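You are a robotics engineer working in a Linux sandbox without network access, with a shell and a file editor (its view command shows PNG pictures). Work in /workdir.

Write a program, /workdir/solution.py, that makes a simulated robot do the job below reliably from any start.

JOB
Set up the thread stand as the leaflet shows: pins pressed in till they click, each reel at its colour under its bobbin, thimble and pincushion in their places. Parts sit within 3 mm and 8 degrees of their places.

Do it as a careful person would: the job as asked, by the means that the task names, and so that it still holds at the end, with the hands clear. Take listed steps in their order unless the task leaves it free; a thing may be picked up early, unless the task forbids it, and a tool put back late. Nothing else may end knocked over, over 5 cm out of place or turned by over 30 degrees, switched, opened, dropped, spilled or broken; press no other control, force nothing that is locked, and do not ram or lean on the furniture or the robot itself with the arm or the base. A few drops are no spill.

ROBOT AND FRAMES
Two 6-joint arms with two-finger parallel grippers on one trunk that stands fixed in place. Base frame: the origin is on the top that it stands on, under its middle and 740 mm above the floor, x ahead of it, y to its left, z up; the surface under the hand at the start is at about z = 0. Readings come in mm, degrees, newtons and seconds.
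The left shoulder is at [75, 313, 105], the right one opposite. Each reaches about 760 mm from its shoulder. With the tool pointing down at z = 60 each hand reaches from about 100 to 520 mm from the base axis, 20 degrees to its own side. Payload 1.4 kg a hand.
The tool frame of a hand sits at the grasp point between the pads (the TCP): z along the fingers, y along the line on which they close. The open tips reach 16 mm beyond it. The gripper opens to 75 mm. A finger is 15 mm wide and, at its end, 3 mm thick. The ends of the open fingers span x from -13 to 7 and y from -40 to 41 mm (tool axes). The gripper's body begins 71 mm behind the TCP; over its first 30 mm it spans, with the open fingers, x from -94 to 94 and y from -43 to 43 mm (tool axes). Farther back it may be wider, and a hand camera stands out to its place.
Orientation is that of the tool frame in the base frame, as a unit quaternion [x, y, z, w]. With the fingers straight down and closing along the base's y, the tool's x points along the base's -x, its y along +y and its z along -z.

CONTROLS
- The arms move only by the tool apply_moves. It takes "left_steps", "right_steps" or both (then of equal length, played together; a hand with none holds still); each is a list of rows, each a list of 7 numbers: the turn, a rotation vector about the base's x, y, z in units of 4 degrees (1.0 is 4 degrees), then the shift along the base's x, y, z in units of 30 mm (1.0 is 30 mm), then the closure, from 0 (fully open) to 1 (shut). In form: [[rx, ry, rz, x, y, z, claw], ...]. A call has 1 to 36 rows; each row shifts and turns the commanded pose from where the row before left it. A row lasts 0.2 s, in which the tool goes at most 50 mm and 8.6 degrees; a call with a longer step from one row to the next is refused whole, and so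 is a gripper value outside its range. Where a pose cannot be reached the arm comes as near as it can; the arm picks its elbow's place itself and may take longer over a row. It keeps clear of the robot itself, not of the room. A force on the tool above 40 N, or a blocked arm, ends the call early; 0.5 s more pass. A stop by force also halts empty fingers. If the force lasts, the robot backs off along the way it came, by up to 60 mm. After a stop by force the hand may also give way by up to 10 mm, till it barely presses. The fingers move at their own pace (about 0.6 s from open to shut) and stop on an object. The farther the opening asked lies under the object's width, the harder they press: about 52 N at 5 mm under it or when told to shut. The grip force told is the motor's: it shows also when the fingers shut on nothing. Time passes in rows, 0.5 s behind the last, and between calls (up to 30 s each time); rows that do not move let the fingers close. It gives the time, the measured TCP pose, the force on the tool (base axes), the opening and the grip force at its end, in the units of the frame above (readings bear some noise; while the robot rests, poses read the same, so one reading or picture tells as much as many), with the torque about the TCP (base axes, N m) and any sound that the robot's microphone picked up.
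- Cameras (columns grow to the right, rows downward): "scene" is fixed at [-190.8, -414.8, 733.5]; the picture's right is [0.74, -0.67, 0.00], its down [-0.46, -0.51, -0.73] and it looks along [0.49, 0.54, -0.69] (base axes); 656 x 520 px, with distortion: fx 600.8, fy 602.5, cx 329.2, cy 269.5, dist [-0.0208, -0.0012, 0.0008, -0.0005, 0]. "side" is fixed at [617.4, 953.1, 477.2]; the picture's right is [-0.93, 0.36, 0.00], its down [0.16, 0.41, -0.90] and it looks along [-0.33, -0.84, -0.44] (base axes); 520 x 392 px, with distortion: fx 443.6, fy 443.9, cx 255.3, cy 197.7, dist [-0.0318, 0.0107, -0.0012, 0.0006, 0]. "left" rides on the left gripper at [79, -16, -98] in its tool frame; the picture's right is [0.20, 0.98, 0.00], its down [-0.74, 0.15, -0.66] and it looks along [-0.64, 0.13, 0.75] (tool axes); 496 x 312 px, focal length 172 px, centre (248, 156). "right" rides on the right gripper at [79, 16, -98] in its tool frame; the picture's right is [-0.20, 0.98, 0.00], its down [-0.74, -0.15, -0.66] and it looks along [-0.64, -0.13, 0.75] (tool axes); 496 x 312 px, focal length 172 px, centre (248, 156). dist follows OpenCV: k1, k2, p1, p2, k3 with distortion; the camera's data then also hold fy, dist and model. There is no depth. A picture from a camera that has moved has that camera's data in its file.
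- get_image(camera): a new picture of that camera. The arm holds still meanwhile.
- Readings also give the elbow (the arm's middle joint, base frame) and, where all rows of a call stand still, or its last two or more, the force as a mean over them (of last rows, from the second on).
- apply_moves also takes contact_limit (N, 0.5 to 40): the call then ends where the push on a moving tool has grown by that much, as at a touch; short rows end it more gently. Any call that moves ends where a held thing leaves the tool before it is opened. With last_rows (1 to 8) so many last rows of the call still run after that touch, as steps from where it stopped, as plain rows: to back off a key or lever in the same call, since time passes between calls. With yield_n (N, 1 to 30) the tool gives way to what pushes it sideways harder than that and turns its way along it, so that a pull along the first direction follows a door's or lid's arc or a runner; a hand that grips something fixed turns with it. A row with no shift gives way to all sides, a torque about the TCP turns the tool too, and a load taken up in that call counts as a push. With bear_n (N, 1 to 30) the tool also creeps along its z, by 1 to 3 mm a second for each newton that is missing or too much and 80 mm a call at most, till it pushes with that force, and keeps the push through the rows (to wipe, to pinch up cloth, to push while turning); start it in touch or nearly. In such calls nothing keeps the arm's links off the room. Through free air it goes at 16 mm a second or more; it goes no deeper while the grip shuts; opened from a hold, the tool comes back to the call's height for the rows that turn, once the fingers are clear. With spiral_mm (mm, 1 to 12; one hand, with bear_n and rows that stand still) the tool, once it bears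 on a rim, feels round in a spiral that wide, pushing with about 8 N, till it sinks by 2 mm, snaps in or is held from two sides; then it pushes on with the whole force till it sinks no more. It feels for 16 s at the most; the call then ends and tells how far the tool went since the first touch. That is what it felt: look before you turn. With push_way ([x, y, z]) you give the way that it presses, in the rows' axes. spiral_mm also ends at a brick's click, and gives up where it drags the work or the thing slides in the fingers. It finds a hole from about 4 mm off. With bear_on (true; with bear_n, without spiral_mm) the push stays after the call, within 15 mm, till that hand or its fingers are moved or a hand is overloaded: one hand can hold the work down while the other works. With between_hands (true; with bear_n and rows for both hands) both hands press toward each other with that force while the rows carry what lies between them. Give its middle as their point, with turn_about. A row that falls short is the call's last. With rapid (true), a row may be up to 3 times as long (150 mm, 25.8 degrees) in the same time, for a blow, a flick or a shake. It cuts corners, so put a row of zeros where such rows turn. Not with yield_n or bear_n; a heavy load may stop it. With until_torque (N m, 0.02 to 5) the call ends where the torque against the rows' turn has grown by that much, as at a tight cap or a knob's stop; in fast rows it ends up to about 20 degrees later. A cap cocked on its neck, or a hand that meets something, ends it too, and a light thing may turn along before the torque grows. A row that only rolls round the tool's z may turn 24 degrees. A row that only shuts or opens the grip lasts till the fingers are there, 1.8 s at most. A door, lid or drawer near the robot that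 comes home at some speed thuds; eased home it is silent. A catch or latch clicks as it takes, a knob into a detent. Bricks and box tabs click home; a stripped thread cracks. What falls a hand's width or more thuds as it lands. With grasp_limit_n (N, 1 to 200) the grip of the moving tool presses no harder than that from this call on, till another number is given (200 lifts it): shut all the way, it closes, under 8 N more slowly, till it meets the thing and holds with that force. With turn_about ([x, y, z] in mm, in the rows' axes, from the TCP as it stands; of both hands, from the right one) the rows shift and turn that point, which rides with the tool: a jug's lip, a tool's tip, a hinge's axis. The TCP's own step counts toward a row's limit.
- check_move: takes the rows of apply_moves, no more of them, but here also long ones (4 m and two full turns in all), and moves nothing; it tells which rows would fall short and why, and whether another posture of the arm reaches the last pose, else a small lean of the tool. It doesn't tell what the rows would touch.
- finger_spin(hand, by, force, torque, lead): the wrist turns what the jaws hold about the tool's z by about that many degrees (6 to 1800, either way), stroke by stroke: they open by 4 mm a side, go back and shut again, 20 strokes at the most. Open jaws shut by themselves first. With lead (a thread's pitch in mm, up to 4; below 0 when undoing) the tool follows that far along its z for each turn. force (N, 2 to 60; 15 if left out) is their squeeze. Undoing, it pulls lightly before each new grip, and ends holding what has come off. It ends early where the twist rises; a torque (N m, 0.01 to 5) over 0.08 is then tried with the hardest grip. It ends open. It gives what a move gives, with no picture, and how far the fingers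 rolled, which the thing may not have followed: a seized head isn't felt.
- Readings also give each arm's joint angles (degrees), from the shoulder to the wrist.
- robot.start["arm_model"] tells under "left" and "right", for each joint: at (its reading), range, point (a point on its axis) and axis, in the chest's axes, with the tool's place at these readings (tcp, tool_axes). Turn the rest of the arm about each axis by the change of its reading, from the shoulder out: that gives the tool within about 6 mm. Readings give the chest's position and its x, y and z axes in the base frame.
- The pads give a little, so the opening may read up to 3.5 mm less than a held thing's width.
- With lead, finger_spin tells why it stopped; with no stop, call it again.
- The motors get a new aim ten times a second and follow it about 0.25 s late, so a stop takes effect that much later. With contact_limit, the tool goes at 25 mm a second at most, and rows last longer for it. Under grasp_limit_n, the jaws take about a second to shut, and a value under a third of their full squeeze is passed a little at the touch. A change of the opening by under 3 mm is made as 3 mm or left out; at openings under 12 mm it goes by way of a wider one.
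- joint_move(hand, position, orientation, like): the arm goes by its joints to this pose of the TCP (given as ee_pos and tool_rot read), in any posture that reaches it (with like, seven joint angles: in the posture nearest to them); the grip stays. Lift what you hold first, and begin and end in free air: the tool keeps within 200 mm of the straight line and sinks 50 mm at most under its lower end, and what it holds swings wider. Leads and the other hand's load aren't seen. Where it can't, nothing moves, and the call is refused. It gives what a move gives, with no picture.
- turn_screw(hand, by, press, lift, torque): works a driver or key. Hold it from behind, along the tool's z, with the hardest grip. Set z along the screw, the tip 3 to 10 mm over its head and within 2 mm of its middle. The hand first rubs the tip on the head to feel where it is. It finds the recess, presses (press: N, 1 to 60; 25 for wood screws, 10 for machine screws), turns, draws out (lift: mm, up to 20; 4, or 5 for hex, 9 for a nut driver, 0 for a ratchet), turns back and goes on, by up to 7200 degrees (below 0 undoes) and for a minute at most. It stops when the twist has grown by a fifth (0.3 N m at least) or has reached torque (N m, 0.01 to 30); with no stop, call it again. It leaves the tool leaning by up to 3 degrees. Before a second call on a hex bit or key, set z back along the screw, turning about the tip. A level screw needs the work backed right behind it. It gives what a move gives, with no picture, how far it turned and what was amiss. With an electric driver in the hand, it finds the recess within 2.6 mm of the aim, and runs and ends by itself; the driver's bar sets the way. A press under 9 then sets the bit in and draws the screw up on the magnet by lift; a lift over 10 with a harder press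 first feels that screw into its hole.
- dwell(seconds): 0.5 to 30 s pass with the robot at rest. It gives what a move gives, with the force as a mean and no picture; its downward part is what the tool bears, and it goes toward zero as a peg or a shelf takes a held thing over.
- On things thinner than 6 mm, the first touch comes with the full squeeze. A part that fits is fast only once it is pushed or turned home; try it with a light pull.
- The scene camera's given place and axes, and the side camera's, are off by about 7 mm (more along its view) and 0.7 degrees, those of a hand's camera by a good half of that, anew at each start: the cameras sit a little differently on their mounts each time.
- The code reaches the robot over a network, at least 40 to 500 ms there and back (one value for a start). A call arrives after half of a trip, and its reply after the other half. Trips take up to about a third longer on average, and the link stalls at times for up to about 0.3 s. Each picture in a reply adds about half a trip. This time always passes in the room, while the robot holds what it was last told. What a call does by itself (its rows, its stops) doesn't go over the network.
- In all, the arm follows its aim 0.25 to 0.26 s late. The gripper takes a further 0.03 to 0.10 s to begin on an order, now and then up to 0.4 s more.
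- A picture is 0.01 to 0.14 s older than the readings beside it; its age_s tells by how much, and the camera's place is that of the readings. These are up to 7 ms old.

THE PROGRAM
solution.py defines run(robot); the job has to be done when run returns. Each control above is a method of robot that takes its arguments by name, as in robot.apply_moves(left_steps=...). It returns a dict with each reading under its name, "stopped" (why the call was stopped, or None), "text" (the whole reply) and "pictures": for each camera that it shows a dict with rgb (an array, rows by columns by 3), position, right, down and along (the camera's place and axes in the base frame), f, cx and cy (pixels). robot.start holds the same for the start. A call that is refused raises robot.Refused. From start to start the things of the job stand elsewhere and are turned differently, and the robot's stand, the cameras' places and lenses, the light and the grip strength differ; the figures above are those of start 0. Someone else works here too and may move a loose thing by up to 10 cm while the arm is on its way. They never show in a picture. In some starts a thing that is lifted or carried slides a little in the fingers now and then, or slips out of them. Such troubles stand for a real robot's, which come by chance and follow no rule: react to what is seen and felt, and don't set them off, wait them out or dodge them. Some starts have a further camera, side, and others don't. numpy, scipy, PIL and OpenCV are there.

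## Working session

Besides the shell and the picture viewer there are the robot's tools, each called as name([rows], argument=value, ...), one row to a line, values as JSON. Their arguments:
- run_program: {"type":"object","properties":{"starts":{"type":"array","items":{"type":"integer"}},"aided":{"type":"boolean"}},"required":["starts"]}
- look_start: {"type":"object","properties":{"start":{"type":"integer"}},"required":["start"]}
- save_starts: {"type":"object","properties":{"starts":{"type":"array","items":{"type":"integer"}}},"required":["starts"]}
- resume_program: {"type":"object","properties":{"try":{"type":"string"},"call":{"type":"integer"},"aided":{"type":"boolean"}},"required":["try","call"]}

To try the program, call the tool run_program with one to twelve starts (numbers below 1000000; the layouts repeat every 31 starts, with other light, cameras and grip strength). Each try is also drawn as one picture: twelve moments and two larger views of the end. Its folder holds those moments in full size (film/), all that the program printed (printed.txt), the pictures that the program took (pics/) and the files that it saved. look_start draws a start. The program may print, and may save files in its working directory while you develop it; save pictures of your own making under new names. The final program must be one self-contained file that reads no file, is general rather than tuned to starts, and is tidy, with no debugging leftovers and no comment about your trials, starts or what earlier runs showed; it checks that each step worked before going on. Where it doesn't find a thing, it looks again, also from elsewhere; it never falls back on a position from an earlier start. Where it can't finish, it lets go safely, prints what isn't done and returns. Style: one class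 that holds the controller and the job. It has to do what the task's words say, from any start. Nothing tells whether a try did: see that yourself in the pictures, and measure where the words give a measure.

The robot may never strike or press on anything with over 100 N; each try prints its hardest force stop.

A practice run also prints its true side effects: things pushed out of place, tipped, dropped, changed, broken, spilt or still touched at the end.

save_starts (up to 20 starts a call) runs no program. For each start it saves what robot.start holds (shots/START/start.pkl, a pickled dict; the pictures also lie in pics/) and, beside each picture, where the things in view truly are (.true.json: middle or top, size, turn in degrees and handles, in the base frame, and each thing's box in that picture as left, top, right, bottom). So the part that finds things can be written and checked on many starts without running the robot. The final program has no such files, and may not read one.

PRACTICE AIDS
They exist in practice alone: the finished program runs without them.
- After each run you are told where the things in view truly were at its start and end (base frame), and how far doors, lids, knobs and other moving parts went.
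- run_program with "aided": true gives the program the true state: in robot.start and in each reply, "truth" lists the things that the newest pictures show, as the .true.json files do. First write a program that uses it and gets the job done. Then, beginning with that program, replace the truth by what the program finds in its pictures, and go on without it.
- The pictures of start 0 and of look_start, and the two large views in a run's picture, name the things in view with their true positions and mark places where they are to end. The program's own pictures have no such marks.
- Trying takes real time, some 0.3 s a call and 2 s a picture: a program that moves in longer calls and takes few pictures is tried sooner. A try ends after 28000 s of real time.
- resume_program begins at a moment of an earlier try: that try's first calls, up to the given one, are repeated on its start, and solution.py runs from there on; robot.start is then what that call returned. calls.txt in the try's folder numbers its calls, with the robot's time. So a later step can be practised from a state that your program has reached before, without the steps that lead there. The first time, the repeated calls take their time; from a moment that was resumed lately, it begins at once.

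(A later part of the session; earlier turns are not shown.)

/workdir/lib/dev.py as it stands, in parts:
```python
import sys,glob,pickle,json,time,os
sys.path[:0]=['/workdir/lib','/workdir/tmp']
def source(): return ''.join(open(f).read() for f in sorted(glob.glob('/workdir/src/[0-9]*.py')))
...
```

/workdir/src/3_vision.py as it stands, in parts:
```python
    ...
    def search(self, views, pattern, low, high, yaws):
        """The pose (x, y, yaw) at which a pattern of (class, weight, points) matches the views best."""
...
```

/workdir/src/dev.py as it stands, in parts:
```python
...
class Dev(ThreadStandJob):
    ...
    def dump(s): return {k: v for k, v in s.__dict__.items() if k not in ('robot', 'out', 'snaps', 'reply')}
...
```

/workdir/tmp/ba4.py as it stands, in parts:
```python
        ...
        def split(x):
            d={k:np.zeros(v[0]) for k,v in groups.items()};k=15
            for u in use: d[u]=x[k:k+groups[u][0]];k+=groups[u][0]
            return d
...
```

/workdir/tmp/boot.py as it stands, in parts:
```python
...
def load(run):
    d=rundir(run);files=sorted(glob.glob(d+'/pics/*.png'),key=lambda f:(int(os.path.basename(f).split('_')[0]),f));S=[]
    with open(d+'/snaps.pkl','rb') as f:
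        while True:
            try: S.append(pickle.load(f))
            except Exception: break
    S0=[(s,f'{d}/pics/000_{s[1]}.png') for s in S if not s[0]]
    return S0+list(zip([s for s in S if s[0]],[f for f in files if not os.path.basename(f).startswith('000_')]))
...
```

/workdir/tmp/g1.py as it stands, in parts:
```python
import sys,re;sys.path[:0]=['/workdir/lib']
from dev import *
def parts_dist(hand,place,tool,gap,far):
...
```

```bash
cd /workdir && cat > tmp/g2.py <<'E'
import sys,re;sys.path[:0]=['/workdir/lib','/workdir/tmp']
from dev import *
from collections import Counter
from g1 import parts_dist
C=Counter();B=[]
for s in (0,1):
    for hand,mast,tool,gap,line,n0,text in pickle.load(open(f'runs/017_start{s}/guard.pkl','rb')):
        m=re.search(r'\(row (\d+): ([^;]*); short by ([\d.]+) mm and ([\d.]+)',text)
        if not m: C[text[:50]]+=1;B.append((hand,mast,tool,gap,line[-1],None,line));continue
        i=int(m[1])-1-n0;C[m[2],'early' if i<1 else 'ok']+=1
        if i>=1 and 'body' in m[2]: B.append((hand,mast,tool,gap,line[i],(float(m[3]),float(m[4])),line))
print(C);pickle.dump(B,open('tmp/guardB.pkl','wb'))
G={}
for hand,mast,tool,gap,p,short,line in B:
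    q,r=parts_dist(hand,p,tool,gap,None);a,d=r[0].split();G.setdefault((mast,a.replace('f+','f').replace('f-','f').rstrip('LR'),short is None),[]).append((float(d),short))
for k in sorted(G): print(k,len(G[k]),np.percentile([d for d,_ in G[k]],[0,10,50,90,100]),np.median([s for _,s in G[k]],0) if not k[2] else '')
E
python tmp/g2.py
```

```text
Counter({("the arm would meet the robot's body", 'ok'): 649, 'every row is in reach': 143, ("the arm would meet the robot's body", 'early'): 46, ('the arm would meet the other arm', 'early'): 2})
(0, 'ball11/tube', False) 1 [8. 8. 8. 8. 8.] [5. 0.]
(0, 'ball11/upper0', False) 1 [13. 13. 13. 13. 13.] [5. 0.]
(0, 'ball12/neck', False) 2 [ 9.   9.1  9.5  9.9 10. ] [4. 0.]
(0, 'ball12/upper0', False) 1 [22. 22. 22. 22. 22.] [3. 0.]
(0, 'ball13/upper0', False) 16 [-11.   -6.    4.   15.5  38. ] [5. 0.]
(0, 'ball13/upper0', True) 2 [-15.  -14.6 -13.  -11.4 -11. ] 
(0, 'body/col', False) 1 [-2. -2. -2. -2. -2.] [5. 0.]
(0, 'body/plate', False) 11 [-1. -1. 12. 34. 35.] [5. 0.]
(0, 'body/upper0', False) 110 [-10.   -1.1   8.   26.1  45. ] [4.5 0. ]
(0, 'body/upper0', True) 4 [-9.  -9.  -8.5 -5.2 -4. ] 
(0, 'cam/upper0', False) 73 [-25.  -17.6  -7.   22.2  38. ] [5. 0.]
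(0, 'cam/upper0', True) 24 [-23.  -15.7  -8.   -3.3  -1. ] 
(0, 'cam/upper1', False) 35 [-20.  -16.6  -7.    2.8  17. ] [4. 0.]
(0, 'cam/upper1', True) 2 [-13.  -12.3  -9.5  -6.7  -6. ] 
(0, 'cam/upper2', False) 20 [-16.  -14.2  -1.5  17.2  20. ] [5. 0.]
(0, 'cam/upper3', False) 2 [-5.  -2.4  8.  18.4 21. ] [4. 0.]
(0, 'f/col', False) 2 [2.  2.7 5.5 8.3 9. ] [4.5 0. ]
(0, 'f/plate', False) 59 [-2.   4.8 20.  33.2 42. ] [4. 0.]
(0, 'f/plate', True) 5 [-2.  -2.  -2.  -0.8  0. ] 
(0, 'f/upper0', False) 42 [-8.   1.   6.  11.7 31. ] [4. 0.]
(0, 'f/upper0', True) 1 [-7. -7. -7. -7. -7.] 
(1, 'ball10/tube', False) 13 [-4.  -3.6 -1.   0.  22. ] [4. 0.]
(1, 'ball11/tube', False) 7 [-11.   -5.6   0.   14.6  17. ] [4. 0.]
(1, 'ball11/tube', True) 13 [-14.  -13.8 -10.   -8.   -3. ] 
(1, 'ball12/tube', False) 8 [-10.   -7.9   0.   10.3  11. ] [4. 0.]
(1, 'ball12/tube', True) 2 [-11.  -10.6  -9.   -7.4  -7. ] 
(1, 'ball13/neck', True) 2 [-6.  -5.8 -5.  -4.2 -4. ] 
(1, 'ball13/tube', False) 3 [-3.  -2.6 -1.  22.2 28. ] [5. 0.]
(1, 'ball9/tube', False) 4 [-4.  -2.8  1.   2.7  3. ] [3. 0.]
(1, 'ball9/tube', True) 4 [-7.  -6.4 -5.  -2.9 -2. ] 
(1, 'body/cap', False) 14 [-1.   1.  11.5 22.6 32. ] [4.5 0. ]
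(1, 'body/foot', False) 11 [-7. -1. 14. 18. 27.] [5. 0.]
(1, 'body/neck', False) 24 [-6.   3.3 16.  26.7 32. ] [4. 0.]
(1, 'body/plate', False) 1 [13. 13. 13. 13. 13.] [4. 0.]
(1, 'body/tube', False) 33 [-7.  -2.   7.  14.8 29. ] [5. 0.]
(1, 'body/tube', True) 4 [-11.   -9.5  -5.5  -5.   -5. ] 
(1, 'cam/cap', True) 3 [-4.  -3.4 -1.  -1.  -1. ] 
(1, 'cam/foot', False) 3 [-7.  -6.8 -6.  -5.2 -5. ] [4. 0.]
(1, 'cam/foot', True) 7 [-9.  -9.  -5.  -0.8  1. ] 
(1, 'cam/neck', False) 6 [-10.   -8.   -2.5   7.5   9. ] [5. 0.]
(1, 'cam/neck', True) 14 [-10.   -9.4  -3.    0.    2. ] 
(1, 'cam/plate', False) 1 [1. 1. 1. 1. 1.] [5. 0.]
(1, 'cam/tube', False) 13 [-6.  -3.   1.   7.4 22. ] [5. 0.]
(1, 'cam/tube', True) 19 [-11.  -10.2  -6.   -0.8   1. ] 
(1, 'f/cap', False) 22 [-8.  -2.   6.5 15.8 26. ] [4. 0.]
(1, 'f/cap', True) 2 [-8.  -7.9 -7.5 -7.1 -7. ] 
(1, 'f/foot', False) 71 [-10.  -5.   6.  29.  33.] [5. 0.]
(1, 'f/foot', True) 14 [-12. -11.  -8.  -7.  -5.] 
(1, 'f/neck', False) 26 [-9.  -5.   5.5 18.  25. ] [4. 0.]
(1, 'f/neck', True) 14 [-12.  -11.   -6.5  -1.3   1. ] 
(1, 'f/plate', False) 1 [39. 39. 39. 39. 39.] [4. 0.]
(1, 'f/tube', False) 12 [-9.  -7.7 -2.5 10.6 12. ] [5. 0.]
(1, 'f/tube', True) 7 [-12.  -12.  -11.   -5.6  -5. ] 
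```

```bash
cd /workdir && ls && wc -l src/* && cat src/0_head.py
```

```text
lib
mk.py
pics
runs
shots
solution.py
src
src_bak1
src_bak2
start0
tmp
  305 src/0_head.py
  212 src/1_filter.py
  254 src/2_room.py
  444 src/3_vision.py
  123 src/4_motion.py
  267 src/5_job.py
   96 src/6_work.py
   38 src/dev.py
 1739 total
"""Sets up the thread stand: pins, reels, bobbins, pincushion and thimble.

One Kalman filter holds the errors of the arms and cameras and the places of all things. Every
picture corrects it, and every move is planned from it. Lengths are in mm, angles in radians.
"""
import itertools
from types import SimpleNamespace as Record

import cv2
import numpy as np
from scipy.sparse.csgraph import dijkstra
from scipy.spatial.transform import Rotation

DEG = np.pi / 180
UP = np.array([0.0, 0.0, 1.0])

# The arms. Joint angles are counted so that the same chain serves both of them.
SIDES = {"left": 1, "right": -1}
LINKS = np.array([[20, 0, 105], [0, 0, 264], [245, 0, 60], [0, 0, -74], [0, 0, 0], [-44, 0, -166.25]])
AXES = (2, 1, 1, 1, 0, 2)
MASSES = np.array([1.2, 1.0, 0.4, 0.4, 0.7])
LIMITS = np.radians([[-148, -88, -88, -178, -88, -118], [148, 118, 85, -2, 88, 118]])
PLAY = np.radians([0.32, 0.62, 0.46, 0.38, 0.38, 0.45])
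JERK = np.radians([0.05, 0.1, 0.13, 0.18, 0.18, 0.18])
STIFFNESS = np.array([80, 80, 80, 10, 10, 10.0])
FOLDED = np.radians([0, -33, 20, -10, 0, 0])
DOWN = np.diag([-1.0, 1.0, -1.0])
FULL_GAP = 75.0

# An arm's share of the filter: joint offsets, sag, backlash, camera mount, what these leave over, and the
# shift of its base. Whatever the offsets are, the TCP is about where it reads when the arm is at home.
OFFSET, SAG, LASH, MOUNT, WOBBLE, BASE = slice(0, 6), slice(6, 10), 10, slice(11, 17), slice(17, 23), slice(23, 26)
ARM_MEAN = np.r_[np.zeros(6), np.radians([0.0, 0.1, 0.5, 1.5, -0.15]), np.zeros(12), 2, 0, 3]
ARM_SPREAD = np.r_[np.radians([0.7, 0.9, 1.1, 2.7, 2.2, 2.5, 0.25, 0.3, 0.8, 1.5, 0.08]), 3.5, 2.5, 3.7,
                   np.radians([0.4] * 3 + [0.08, 0.1, 0.1, 0.15, 0.15, 0.15]), 3, 3, 4]
HOME = np.radians([0, 26, -16, -9, 0, 0])

# Colour classes after white balance: range of hue and least saturation.
TABLE_COLOUR = np.array([200.0, 192.0, 168.0])
HUES = {"red": (-11, 18, 0.18), "yellow": (39.5, 64, 0.36), "green": (66, 175, 0.13), "blue": (185, 238, 0.16),
        "purple": (240, 305, 0.13), "pink": (-58, -5, 0.13), "wood": (20, 41, 0.38), "brass": (34, 62, 0.45)}
COLOURS = ("red", "yellow", "green", "blue", "purple", "pink")

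# Round things: convex parts from bottom to top, each a colour class and its (radius, height) rings.
SHAPES = {
    "reel": [("own", [(13.9, 3.2), (13.9, 39.7)]), ("white", [(15, 39.7), (15, 42)]), (None, [(4.2, 42)])],
    "bobbin": [("own", [(10.3, 0), (10.3, 12)]), ("own", [(10.55, 12)]), (None, [(3.8, 12)])],
    "pincushion": [("wood", [(20.7, 0), (20.7, 19.4)]), ("red", [(19.4, 19.4), (20.5, 24.9), (14.6, 33), (4, 36)]),
                   (None, [(3.6, 37.6)])],
    "thimble": [("dull", [(9.4, 0), (8.2, 18)]), ("steel", [(8.2, 18), (6, 21), (0.5, 22)])],
    "pin": [("brass", [(5.5, 14.5), (5.5, 15.2)]), ("brass", [(2.5, 15.2), (2.5, 74.2), (1.4, 77.8)])],
    "dot": [("own", [(5.4, 0)])],
    "hole": [("shade", [(3.2, 0)])],
    "mast": [("odd", [(49.7, 4.5), (49.7, 43)])],
}
BARE = {"pin": [("brass", [(2.2, 0), (2.5, 1), (2.5, 14.5)])], "reel": [("white", [(15, 0), (15, 2.3)])]}
SIZES = {"reel": (15, 42), "bobbin": (10.5, 12), "pincushion": (21, 37), "thimble": (9.5, 22),
         "pin": (3, 79), "dot": (5.4, 0), "hole": (3.2, 0), "mast": (49.7, 45)}

# How a thing is taken: its width between the pads, how far over its foot the fingers end when it stands,
# and how far from its foot they take it when it lies.
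GRIPS = {"pin": (5, 46, 50), "reel": (29, 19, 27), "bobbin": (21, 2.5, 6), "pincushion": (41, 14, 14),
         "thimble": (18, 5, 10)}
ALIKE = ("reel", "bobbin")
GRIP_SLACK = np.array([0.8, 0.6, 0.8, DEG, 1.5 * DEG, DEG])
YAWS, TILTS = np.arange(0, 360, 7.5) * DEG, np.arange(-50, 66, 5) * DEG

# Where a hand looks around: bearing and distance from its shoulder, turn and tilt of the tool.
LOOKOUTS = [(-70, 200, 0, 10), (-50, 230, -85, 8), (-35, 230, 0, 10), (-25, 330, 0, 25), (-15, 240, 85, 8),
            (5, 230, 0, 10), (5, 230, -85, 8), (15, 320, 0, 25), (45, 230, 0, 10), (60, 230, 85, 8), (85, 230, 0, 10)]

# The directions in which a wall may stand.
BEARINGS = np.array([[np.cos(angle), np.sin(angle), 0] for angle in np.arange(-105, 106, 15) * DEG])

# Places in the frames of the stand and of the pins' holder.
HOLES = np.array([[x, y, z] for y, z in ((-33, 24), (41, 48)) for x in (-105, -40, 25)], float)
DOTS = HOLES + [0, -27, 0.5]
RECESS, PEG = np.array([97.0, 37.0, 38.0]), np.array([97.0, -37.0, 24.0])
SOCKETS = np.array([[x, y, 8] for y in (-25, 25) for x in (-50, 0, 50)], float)

# How a thing goes on: its foot's height over the surface when seated, how far over that it enters,
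# and how far off the middle it still finds its way.
FITS = {"pin": (-14, 14, 1.3), "reel": (1.5, 63.5, 2.2), "bobbin": (43.5, 21.5, 1.9), "pincushion": (0, 10, 1.4),
        "thimble": (0, 14, 2.2)}
LEAFLET_LEAN = 28 * DEG
MAST_LEAN = -0.33
DETOUR = 60.0


def require(condition, trouble):
    """Breaks off the step in hand unless a check holds."""
    if not condition:
        raise RuntimeError(trouble)


def turn(axis, angle):
    """Rotation matrices about one coordinate axis."""
    angle = np.asarray(angle, float)
    i, j = (axis + 1) % 3, (axis + 2) % 3
    matrix = np.zeros(angle.shape + (3, 3))
    matrix[..., axis, axis] = 1
    matrix[..., i, i] = matrix[..., j, j] = np.cos(angle)
    matrix[..., j, i], matrix[..., i, j] = np.sin(angle), -np.sin(angle)
    return matrix


def spin(vector):
    return Rotation.from_rotvec(vector).as_matrix()


def spin_of(matrix):
    return Rotation.from_matrix(matrix).as_rotvec()


def length(vectors):
    return np.linalg.norm(vectors, axis=-1)


def unit(vectors):
    return vectors / np.maximum(length(vectors), 1e-9)[..., None]


def uprighting(axis):
    """The shortest turns that set axes upright."""
    lean = np.cross(axis, UP)
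    return spin(unit(lean) * np.arctan2(length(lean), axis[..., 2])[..., None])


def across(axis):
    """Two unit vectors at right angles to an axis and to each other."""
    first = unit(np.cross(axis, np.eye(3)[np.argmin(np.abs(axis))]))
    return np.stack([first, np.cross(axis, first)])


def grid(*ranges):
    return np.stack(np.meshgrid(*ranges, indexing="ij"), -1).reshape(-1, len(ranges)).astype(float)


def span(low, high, step):
    return np.linspace(low, high, int(np.ceil(abs(high - low) / step)) + 1)


def attitude(yaw, tilt):
    """Tool axes with the camera looking toward yaw and the fingers leaning that way by tilt."""
    return turn(2, yaw) @ turn(1, -np.asarray(tilt)) @ DOWN


def shoulder(hand):
    return np.array([60.0, 300.0 * SIDES[hand], 0.0])


def other_than(hand):
    return next(name for name in SIDES if name != hand)


def chain(joints, base=0.0):
    """The places of the joints and of the TCP, the joints' axes, and the tool's axes."""
    places, axes, frame = [base + np.zeros(joints.shape[:-1] + (3,))], [], np.eye(3)
    for j, axis in enumerate(AXES):
        frame = frame @ turn(axis, joints[..., j])
        axes.append(frame[..., axis])
        places.append(places[-1] + frame @ LINKS[j])
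    return np.stack(places, -2), np.stack(axes, -2), frame @ DOWN


def forward(joints, base=0.0):
    places, _, tool = chain(joints, base)
    return places[..., 6, :], tool


def steps_between(postures):
    """The turns and shifts of the tool from each posture to the next."""
    places, tools = forward(np.array(postures))
    return spin_of(tools[1:] @ np.swapaxes(tools[:-1], 1, 2)), np.diff(places, axis=0)


def inverse(place, tool):
    """The joint angles for poses of the TCP, counted from the arm's base; NaN where the arm is too short."""
    frame = tool @ DOWN
    wrist = place - frame @ LINKS[5]
    swing = np.arctan2(wrist[..., 1], wrist[..., 0])
    rest = turn(2, -swing) @ frame
    pitch = np.arctan2(rest[..., 0, 2], rest[..., 2, 2])
    out = length(wrist[..., :2]) - LINKS[3, 2] * np.sin(pitch) - LINKS[0, 0]
    up = wrist[..., 2] - LINKS[3, 2] * np.cos(pitch) - LINKS[0, 2]
    reach, upper, fore = np.hypot(out, up), length(LINKS[1]), length(LINKS[2])
    with np.errstate(invalid="ignore"):
        lift = np.arctan2(out, up) - np.arccos((reach ** 2 + upper ** 2 - fore ** 2) / (2 * reach * upper))
        elbow = np.arccos((reach ** 2 - upper ** 2 - fore ** 2) / (2 * upper * fore))
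    elbow = elbow - np.arctan2(LINKS[2, 0], LINKS[2, 2])
    return np.stack([swing, lift, elbow, pitch - lift - elbow, np.arcsin(np.clip(-rest[..., 1, 2], -1, 1)),
                     np.arctan2(rest[..., 1, 0], rest[..., 1, 1])], -1)


def gravity(joints):
    """The torques, in N m, of the arm's own weight on its second to fifth joint."""
    places, axes, tool = chain(joints)
    centres = np.stack([places[..., 1:3, :].mean(-2), places[..., 2:4, :].mean(-2), places[..., 3, :],
                        places[..., 4, :], places[..., 5, :] + tool @ [10, 0, 70]], -2)
    levers = np.stack([MASSES[j:] @ (centres[..., j:, :] - places[..., j + 1, None, :]) for j in range(4)], -2)
    return (np.cross(levers, -0.00981 * UP) * axes[..., 1:5, :]).sum(-1)


def camera_mount(hand):
    """The nominal place and axes of a hand's camera in its tool frame."""
    side = SIDES[hand]
    along, right = unit(np.array([-0.6428, 0.1328 * side, 0.7545])), np.array([0.2029 * side, 0.9792, 0])
    down = unit(np.cross(along, right))
    return np.array([78.5, -16.2 * side, -97.7]), np.stack([np.cross(down, along), down, along], 1)


def finger(gap, side):
    """Points on the faces of one finger, in the tool frame."""
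    points = []
    for z in span(16, -62, 6):
        rear = np.interp(-z, [-16, 28, 45], [-13, -58, -95])
        inner, outer = 0.06 * max(-z, 0), np.interp(-z, [-16, 10, 50], [3, 7.5, 24.5])
        points += [grid(span(rear, 7, 7), [inner, outer], [z]), grid([rear, 7], span(inner, outer, 6)[1:-1], [z])]
    return (np.concatenate(points) + [0, gap / 2, 0]) * [1, side, 1]


def prism(x, y, top, radius=0.0, half=(0.0, 0.0), yaw=0.0, bottom=0.0, slope=0.0):
    """An upright solid on a rounded rectangle. Its top may slope along its own x."""
    return [x, y, yaw, half[0], half[1], radius, bottom, top, slope]


def body_solids(bases):
    """The robot's mast and the arms' bases."""
    solids = [prism(0, 0, 45, 50), prism(0, 0, 62, 45, bottom=45), prism(0, 0, 100, 34, bottom=62)]
    solids += [prism(MAST_LEAN * (z - 60), 0, z + 20, 23, bottom=z - 20) for z in range(120, 900, 40)]
    for x, y, _ in bases:
        solids += [prism(x, y, 5, half=(38, 100)), prism(x, y, 140, 41)]
    return np.array(solids)


def prism_distance(points, solid, flat=False):
    """The signed distance of points from prisms, or with flat from their footprints."""
    x, y, yaw, half_x, half_y, radius, bottom, top, slope = np.transpose(solid)
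    dx, dy = points[..., 0] - x, points[..., 1] - y
    along, aside = dx * np.cos(yaw) + dy * np.sin(yaw), dy * np.cos(yaw) - dx * np.sin(yaw)
    a, b = np.abs(along) - half_x, np.abs(aside) - half_y
    level = np.hypot(np.maximum(a, 0), np.maximum(b, 0)) + np.minimum(np.maximum(a, b), 0) - radius
    if flat:
        return level
    over = np.maximum((points[..., 2] - top - slope * along) / np.hypot(1, slope), bottom - points[..., 2])
    return np.where((level > 0) & (over > 0) & (slope == 0), np.hypot(level, over), np.maximum(level, over))


def prism_corners(solid):
    x, y, yaw, half_x, half_y, radius, bottom, top, slope = solid
    angles = (np.arange(16) + 0.5) * np.pi / 8
    rim = np.c_[np.cos(angles), np.sin(angles)]
    rim = rim * radius + np.sign(rim) * [half_x, half_y]
    rim = np.linspace(rim, np.roll(rim, 1, 0), 5)[1:].reshape(-1, 2)
    corners = np.r_[np.c_[rim, np.full(len(rim), bottom)], np.c_[rim, top + slope * rim[:, 0]]]
    return corners @ turn(2, yaw).T + [x, y, 0]


def project(view, points):
    """The pixels of points; NaN for those far outside the field of view."""
    local = (points - view.place) @ view.axes
    with np.errstate(invalid="ignore"):
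        flat = local[..., :2] / np.where(local[..., 2:] > 0.25 * length(local)[..., None], local[..., 2:], np.nan)
    return (flat * distortion(view, flat) + skew(view, flat)) * view.focal + view.centre


def distortion(view, flat):
    square = np.minimum((flat ** 2).sum(-1, keepdims=True), 1.0)
    return 1 + view.lens[0] * square + view.lens[1] * square ** 2


def skew(view, flat):
    pull = view.lens[[3, 2]]
    return 2 * flat * (flat @ pull)[..., None] + pull * (flat ** 2).sum(-1, keepdims=True)


def ray(view, pixels):
    """The directions in which pixels look, scaled to unit depth."""
    seen = flat = (np.asarray(pixels, float) - view.centre) / view.focal
    for _ in range(3):
        flat = (seen - skew(view, flat)) / distortion(view, flat)
    return np.concatenate([flat, np.ones(flat.shape[:-1] + (1,))], -1) @ view.axes.T


def at_height(view, pixels, height):
    """Where the rays of pixels meet a level plane."""
    way = ray(view, pixels)
    return view.place + way * ((height - view.place[2]) / np.minimum(way[..., 2], -1e-3))[..., None]


def sample(image, pixels):
    """Bilinear samples of an image on a two-dimensional array of pixels; zero outside."""
    return cv2.remap(image, np.nan_to_num(pixels, nan=-9).astype(np.float32), None, cv2.INTER_LINEAR)


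def paint(mask, pixels, value=1, margin=0):
    """Fills the convex hull of pixels."""
    pixels = pixels[np.isfinite(pixels[:, 0])]
    if len(pixels) > 2:
        hull = np.round(cv2.convexHull(pixels.astype(np.float32)) * 16).astype(np.int32)
        cv2.fillConvexPoly(mask, hull, value, shift=4)
        if margin:
            cv2.polylines(mask, [hull], True, value, 2 * margin, shift=4)
    return mask
```

```bash
cd /workdir && cat src/2_room.py
```

```text
    # ---------------------------------------------------------------- the room

    def solids(self, leave_out=()):
        """What stands on the table, as prisms, with the frame or thing that each belongs to."""
        found = [(None, solid) for solid in body_solids(map(self.base, SIDES))]

        def block(frame, middle, top, half, **more):
            if frame.known:
                x, y, _ = self.in_frame(frame, np.array([*middle, 0]))
                found.append((frame, prism(x, y, top, half=half, yaw=self.state[frame.slot][2], **more)))

        block(self.stand, (0, 0), 24, (135, 73.5))
        block(self.stand, (0, 36.5), 48, (135, 37), bottom=24)
        block(self.stand, PEG[:2], 38, (0, 0), radius=5.5, bottom=24)
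        block(self.holder, (0, 0), 20, (75, 45))
        block(self.leaflet, (72, 0), 139, (72, 213), slope=1 / np.tan(LEAFLET_LEAN))
        block(self.leaflet, (190, 0), 139, (46, 213), slope=-3.0)
        for thing in self.parts:
            if thing.frame.known and not thing.hand and thing not in leave_out:
                foot, axis = self.pose_of(thing)
                x, y, z = foot + axis * thing.height / 2
                rise = abs(axis[2]) * thing.height / 2 + length(axis[:2]) * thing.radius
                half = length(axis[:2]) * thing.height / 2
                found.append((thing, prism(x, y, z + rise, thing.radius, (max(half - thing.radius / 2, 0), 0),
                                           np.arctan2(axis[1], axis[0]), z - rise)))
        return [owner for owner, _ in found], np.array([solid for _, solid in found])

    def widen(self, place, radius):
        """Takes it that no wall comes nearer to a place than a radius."""
        self.bounds = np.maximum(self.bounds, BEARINGS @ place + radius)

    def from_walls(self, balls):
        return (self.bounds - balls[..., :3] @ BEARINGS.T - balls[..., 3:]).min((-1, -2))

    def parking(self, hand):
        """The folded posture that is swung as far to the arm's own side as there is room for."""
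        postures = FOLDED + np.outer([75, 60, 45, 30, 15, 0], [SIDES[hand] * DEG, 0, 0, 0, 0, 0])
        return postures[np.argmax(np.r_[self.from_walls(self.arm_balls(postures[:-1], shoulder(hand))) > 10, True])]

    @staticmethod
    def arm_balls(joints, base):
        """Balls (x, y, z, radius) that cover an arm's links from the shoulder on; the last is for the hand."""
        places, _, tool = chain(joints, base)
        balls = [(places[..., 1, :] + (places[..., 2, :] - places[..., 1, :]) * s, r)
                 for s, r in zip(span(0, 1, 1 / 6), (52, 40, 37, 37, 37, 52, 68))]
        balls += [(places[..., 2, :] + (places[..., 3, :] - places[..., 2, :]) * s, 48) for s in span(0.2, 1, 0.2)]
        balls += [(places[..., 6, :] + tool @ [-44, 0, z], r) for z, r in ((-205, 44), (-166, 44), (-120, 34))]
        balls += [(places[..., 6, :] + tool @ [-20, 0, -55], 105)]
        return np.stack([np.concatenate([p, np.full(p.shape[:-1] + (1,), r)], -1) for p, r in balls], -2)

    @staticmethod
    def hand_parts(hand, gap):
        """Points on the two fingers, the gripper's body and its camera, in the tool frame."""
        body = np.r_[grid(span(-92, 2, 8), span(-48, 48, 8), [-62]), grid([-92, 2], span(-48, 48, 8), [-75, -88]),
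                     grid(span(-92, 2, 8), [-48, 48], [-75, -88])]
        camera = np.r_[grid(span(63, 97, 7), span(-20, 20, 7) - 16 * SIDES[hand], [-82, -116]),
                       grid(span(0, 60, 8), [-8 * SIDES[hand]], [-112])]
        return [finger(gap, 1), finger(gap, -1), body, camera]

    @staticmethod
    def from_solids(points, balls, solids):
        """How far the points of a hand and the balls of its forearm, in several postures, are from solids."""
        links, tops = balls[:, 5:-1], solids[:, 7] + np.abs(solids[:, 8]) * solids[:, 3]
        tall = solids[tops > (links[..., 2] - links[..., 3]).min() - 40]
        least = (prism_distance(links[..., None, :3], tall) - links[..., 3:]).min((1, 2), initial=50)
        low, high = points.min(1) - 35, points.max(1) + 35
        for solid, top in zip(solids, tops):
            extent = np.hypot(solid[3], solid[4]) + solid[5]
            close = ((low[:, :2] < solid[:2] + extent) & (high[:, :2] > solid[:2] - extent)).all(1)
            close &= (low[:, 2] < top) & (high[:, 2] > solid[6])
            if close.any():
                least[close] = np.minimum(least[close], prism_distance(points[close], solid).min(1))
        return least

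    @staticmethod
    def from_arms(points, balls, far):
        """How far a hand is from its own upper arm, and hand and arm from the balls of the other arm."""
        least = (length(balls[:, 3:-1, None, :3] - far[:, :3]) - balls[:, 3:-1, None, 3] - far[:, 3]).min((1, 2))
        for ball in [*np.swapaxes(balls[:, :5], 0, 1), *np.broadcast_to(far[:, None], (len(far), len(balls), 4))]:
            close = length(ball[:, :3] - balls[:, -1, :3]) < 170 + ball[:, 3]
            apart = length(points[close, ::2] - ball[close, None, :3]).min(1) - ball[close, 3]
            least[close] = np.minimum(least[close], apart)
        return least

    def clearance(self, hand, joints, gap, floor=None, load=None, leave_out=()):
        """How far an arm, in each of several postures, stays from the table, the things and the robot.

        The fingertips may come close to a floor; the other arm counts as parked when one is given. The robot
        guards itself by its motors' readings, so the postures that these tell have to be clear of it as well.
        """
        def placed(postures, base, parts, step):
            place, tool = forward(postures, base)
            points = place[:, None] + np.concatenate(parts)[::step] @ np.swapaxes(tool, 1, 2)
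            return points, self.arm_balls(postures, base)

        parts, other = self.hand_parts(hand, gap), other_than(hand)
        far = self.true_joints(other) if floor is None else self.parking(other)
        if load:
            rings = grid(span(0, load.height, 6), np.arange(8) * np.pi / 4)
            parts.append(load.foot + rings[:, :1] * load.axis
                         + load.radius * np.c_[np.cos(rings[:, 1]), np.sin(rings[:, 1])] @ across(load.axis))
        points, balls = placed(self.motor_joints(hand, joints), shoulder(hand), parts[:3], 3)
        far_balls = self.arm_balls(self.motor_joints(other, far), shoulder(other))
        guarded = np.minimum(self.from_solids(points, balls, body_solids(map(shoulder, SIDES))),
                             self.from_arms(points, balls, far_balls))
        points, balls = placed(joints, self.base(hand), parts, 2 if floor is None else 1)
        if floor is not None:
            tips = points[:, :2 * len(parts[0]), 2]
            tips[(tips > floor + 1) & (tips < floor + 10)] = floor + 10
        return np.min([0.6 * guarded + 2, points[..., 2].min(1) - min(floor or 0, 0), self.from_walls(balls),
                       self.from_solids(points, balls, self.solids(leave_out)[1]),
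                       self.from_arms(points, balls, self.arm_balls(far, self.base(other)))], 0)

    def leeway(self, hand, joints):
        """How far postures are from the ends of the joints, a straight elbow and a wrist over the shoulder."""
        valid = np.isfinite(joints).all(-1)
        joints = np.nan_to_num(joints)
        motors = self.motor_joints(hand, joints) + self.arms[hand].bias
        margin = np.minimum(np.minimum(motors - LIMITS[0], LIMITS[1] - motors).min(-1), motors[..., 2] + 62 * DEG)
        wrist = chain(motors)[0][..., 4, :2]
        out = wrist[..., 0] * np.cos(motors[..., 0]) + wrist[..., 1] * np.sin(motors[..., 0])
        return np.where(valid & (out > 70), margin, -1.0)

    # ---------------------------------------------------------------- plans

    def route(self, hand, goal, margin=16):
        """The postures of a short way to a goal posture that keeps clear of everything, or None."""
        arm, start = self.arms[hand], self.true_joints(hand)
        gap = arm.gap if arm.load else max(arm.gap, arm.opening)
        ends = np.array([start, goal])
        end_places, tight = forward(ends)[0], self.clearance(hand, ends, gap, load=arm.load)

        def free(joints):
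            away = length(forward(joints)[0][:, None] - end_places)
            needed = np.minimum(margin, (tight - 1.5 + 0.15 * away).min(1))
            return ((self.clearance(hand, joints, gap, load=arm.load) >= needed)
                    & (self.leeway(hand, joints) > min(DEG, self.leeway(hand, ends).min() - DEG)))

        steps = np.abs(goal - start).max() / (1.5 * DEG)
        if free(np.linspace(start, goal, int(steps) + 3)).all():
            return ends
        lifts = np.zeros((11, 6))
        lifts[:, 1:4] = np.radians([[-6, 0, 0], [-12, 0, 0], [-20, 0, 0], [-30, 0, 0], [0, -10, 0], [0, -22, 0],
                                    [-14, 10, 0], [-28, 18, 0], [-42, 22, 0], [8, -20, 8], [0, -12, -14]])
        shares = self.random.uniform(-0.15, 1.15, (90, 6))
        spread = start + shares * (goal - start)
        spread[:, 0] += self.random.normal(0, 12 * DEG, 90)
        spread[:, 1:4] = self.random.uniform(np.radians([-45, -35, -40]), np.radians([15, 25, -7]), (90, 3))
        nodes = np.r_[start + lifts, goal + lifts, spread]
        nodes = np.r_[ends, nodes[free(nodes)]]
        costs = length((nodes[:, None] - nodes) * [1, 1.2, 1.2, 0.7, 0.6, 0.4]) + 0.15
        costs[0, 1] = costs[1, 0] = 0
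        checked = set()
        for _ in range(250):
            before = dijkstra(costs, indices=0, return_predecessors=True)[1]
            if before[1] < 0:
                break
            way = [1]
            while way[0]:
                way.insert(0, before[way[0]])
            for a, b in zip(way, way[1:]):
                if (a, b) not in checked:
                    steps = np.abs(nodes[b] - nodes[a]).max() / (1.5 * DEG)
                    if not free(np.linspace(nodes[a], nodes[b], int(steps) + 3)).all():
                        costs[a, b] = costs[b, a] = 0
                        break
                    checked.add((a, b))
            else:
                return nodes[way]
        return None

    @staticmethod
    def floor_under(thing, foot, axis):
        return foot[2] + min(axis[2] * thing.height, 0) - thing.radius * length(axis[:2])

    def holds(self, thing, foot, axis):
        """The ways to take a thing: the tool's axes by hold and yaw, and its foot and axis in the tool frame."""
        if axis[2] > 0.7:
            tilts, height, below = TILTS, GRIPS[thing.kind][1], foot
            tools = attitude(YAWS, tilts[:, None])
        else:
            tilts, height = np.tile(TILTS, 2), max(thing.radius - 9, 1.6)
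            below = (foot + axis * GRIPS[thing.kind][2]) * [1, 1, 0] + self.floor_under(thing, foot, axis) * UP
            tools = attitude(np.arctan2(axis[1], axis[0]) + np.repeat([0, np.pi], len(TILTS)), tilts)[:, None]
        up = tools[:, 0, 2]
        pad = np.c_[-3 + 6 * np.clip(tilts / (40 * DEG), -1, 1), np.zeros_like(tilts), np.full(len(tilts), 11)]
        lowest = np.minimum(up @ [7, 0, 16], up @ [-13, 0, 16])
        feet = pad - up * (height + (pad * up).sum(1) - lowest)[:, None] + (foot - below) @ tools[:, 0]
        return tools, feet, axis @ tools[:, 0]

    @staticmethod
    def foot_first(thing, foot, axis):
        """Of a held thing whose ends are alike, counts the end that points out of the fingers as its foot."""
        flip = (axis[..., 2:] > 0) & (thing.kind in ALIKE)
        return foot + flip * axis * thing.height, np.where(flip, -axis, axis)

    def stances(self, hand, thing, tools, feet, foot, floor, rise, gap):
        """The cost of each hold and yaw for having a thing's foot at a place, and for lifting it off."""
        places = foot - (tools @ feet[:, None, :, None])[..., 0]
        low, high = self.posture(hand, places, tools), self.posture(hand, places + rise * UP, tools)
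        leeway = np.minimum(self.leeway(hand, low), self.leeway(hand, high))
        good, cost = leeway > 2.5 * DEG, np.full(leeway.shape, np.inf)
        if good.any():
            beneath = [part for part in self.parts if part.done and length((self.pose_of(part)[0] - foot)[:2]) < 5]
            batches = np.array_split(np.r_[low[good], high[good]], good.sum() // 100 + 1)
            clear = np.concatenate([self.clearance(hand, joints, gap, floor, leave_out=[thing, *beneath])
                                    for joints in batches]).reshape(2, -1).min(0)
            cost[good] = (np.where(clear > 1.5, np.maximum(10 - clear, 0) ** 2 / 6, np.inf)
                          + np.maximum(7 - leeway[good] / DEG, 0) ** 2 / 12
                          + (low[good, 4] / (45 * DEG)) ** 2 + (low[good, 5] / (110 * DEG)) ** 2
                          + (np.maximum(-low[good, 2] - 30 * DEG, 0) / (25 * DEG)) ** 2)
        for used, tool, place in thing.tried:
            if used == hand and length(place - foot) < 15:
                cost += 8 * np.exp(-((tools - tool) ** 2).sum((-1, -2)) / 0.3)
        return cost

    def seatings(self, hand, thing, feet, ups, seat):
        """The costs and tool axes, by hold and yaw, for seating a thing with a direction of the tool upward."""
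        tools, foot = turn(2, YAWS) @ (uprighting(ups @ DOWN) @ DOWN)[:, None], self.in_frame(seat.frame, seat.point)
        return self.stances(hand, thing, tools, feet, foot, foot[2] if seat.entry else 0, seat.rise,
                            GRIPS[thing.kind][0] + 12), tools

    def plan(self, thing, foot, axis, seat):
        """The best hand, tool axes and hold for taking a thing to a seat, if need be by way of the table."""
        (tools, feet, axes), options = self.holds(thing, foot, axis), []
        held_feet, held_axes = self.foot_first(thing, feet, axes)
        awkward = ((np.arctan2(-held_axes[:, 0], -held_axes[:, 2]) - 10 * DEG) / (25 * DEG)) ** 2
        for hand in SIDES:
            take = self.stances(hand, thing, tools, feet, foot, self.floor_under(thing, foot, axis),
                                self.lift(thing, axis), GRIPS[thing.kind][0] + 16)
            usable = np.flatnonzero(np.isfinite(take).any(1))
            if len(usable):
                give = self.seatings(hand, thing, held_feet[usable], held_axes[usable], seat)[0].min(1)
                detour = np.inf if thing.kind == "pin" and axis[2] > 0.7 else DETOUR
                cost = take[usable] + (np.minimum(give, detour) + np.minimum(awkward[usable], 20))[:, None]
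                i, j = np.unravel_index(cost.argmin(), cost.shape)
                options.append(Record(cost=cost[i, j], hand=hand, tool=tools[usable[i], j], hold=feet[usable[i]]))
        return min(options, key=lambda option: option.cost, default=Record(cost=np.inf))

    @staticmethod
    def lift(thing, axis):
        """How far over its grip the hand stays while it travels."""
        return max(thing.height + 12, 52) - GRIPS[thing.kind][1] if axis[2] > 0.7 else 45

    def free_spots(self, hand, goal):
        """Clear places on the table in easy reach of a hand, well apart, those near a goal first."""
        spots, chosen = grid(span(130, 430, 25), span(-420, 420, 25), [0]), []
        room = prism_distance(spots[:, None], self.solids()[1], flat=True).min(1)
        room = np.minimum(room, (self.bounds - spots @ BEARINGS.T).min(1) - 100)
        cost = (length(spots - goal) + 2 * np.abs(length(spots - shoulder(hand)) - 300) - 4 * np.minimum(room, 90))
        for spot in spots[room > 40][np.argsort(cost[room > 40])]:
            if len(chosen) < 10 and all(length(spot - other) > 70 for other in chosen):
                chosen.append(spot)
        return chosen
```

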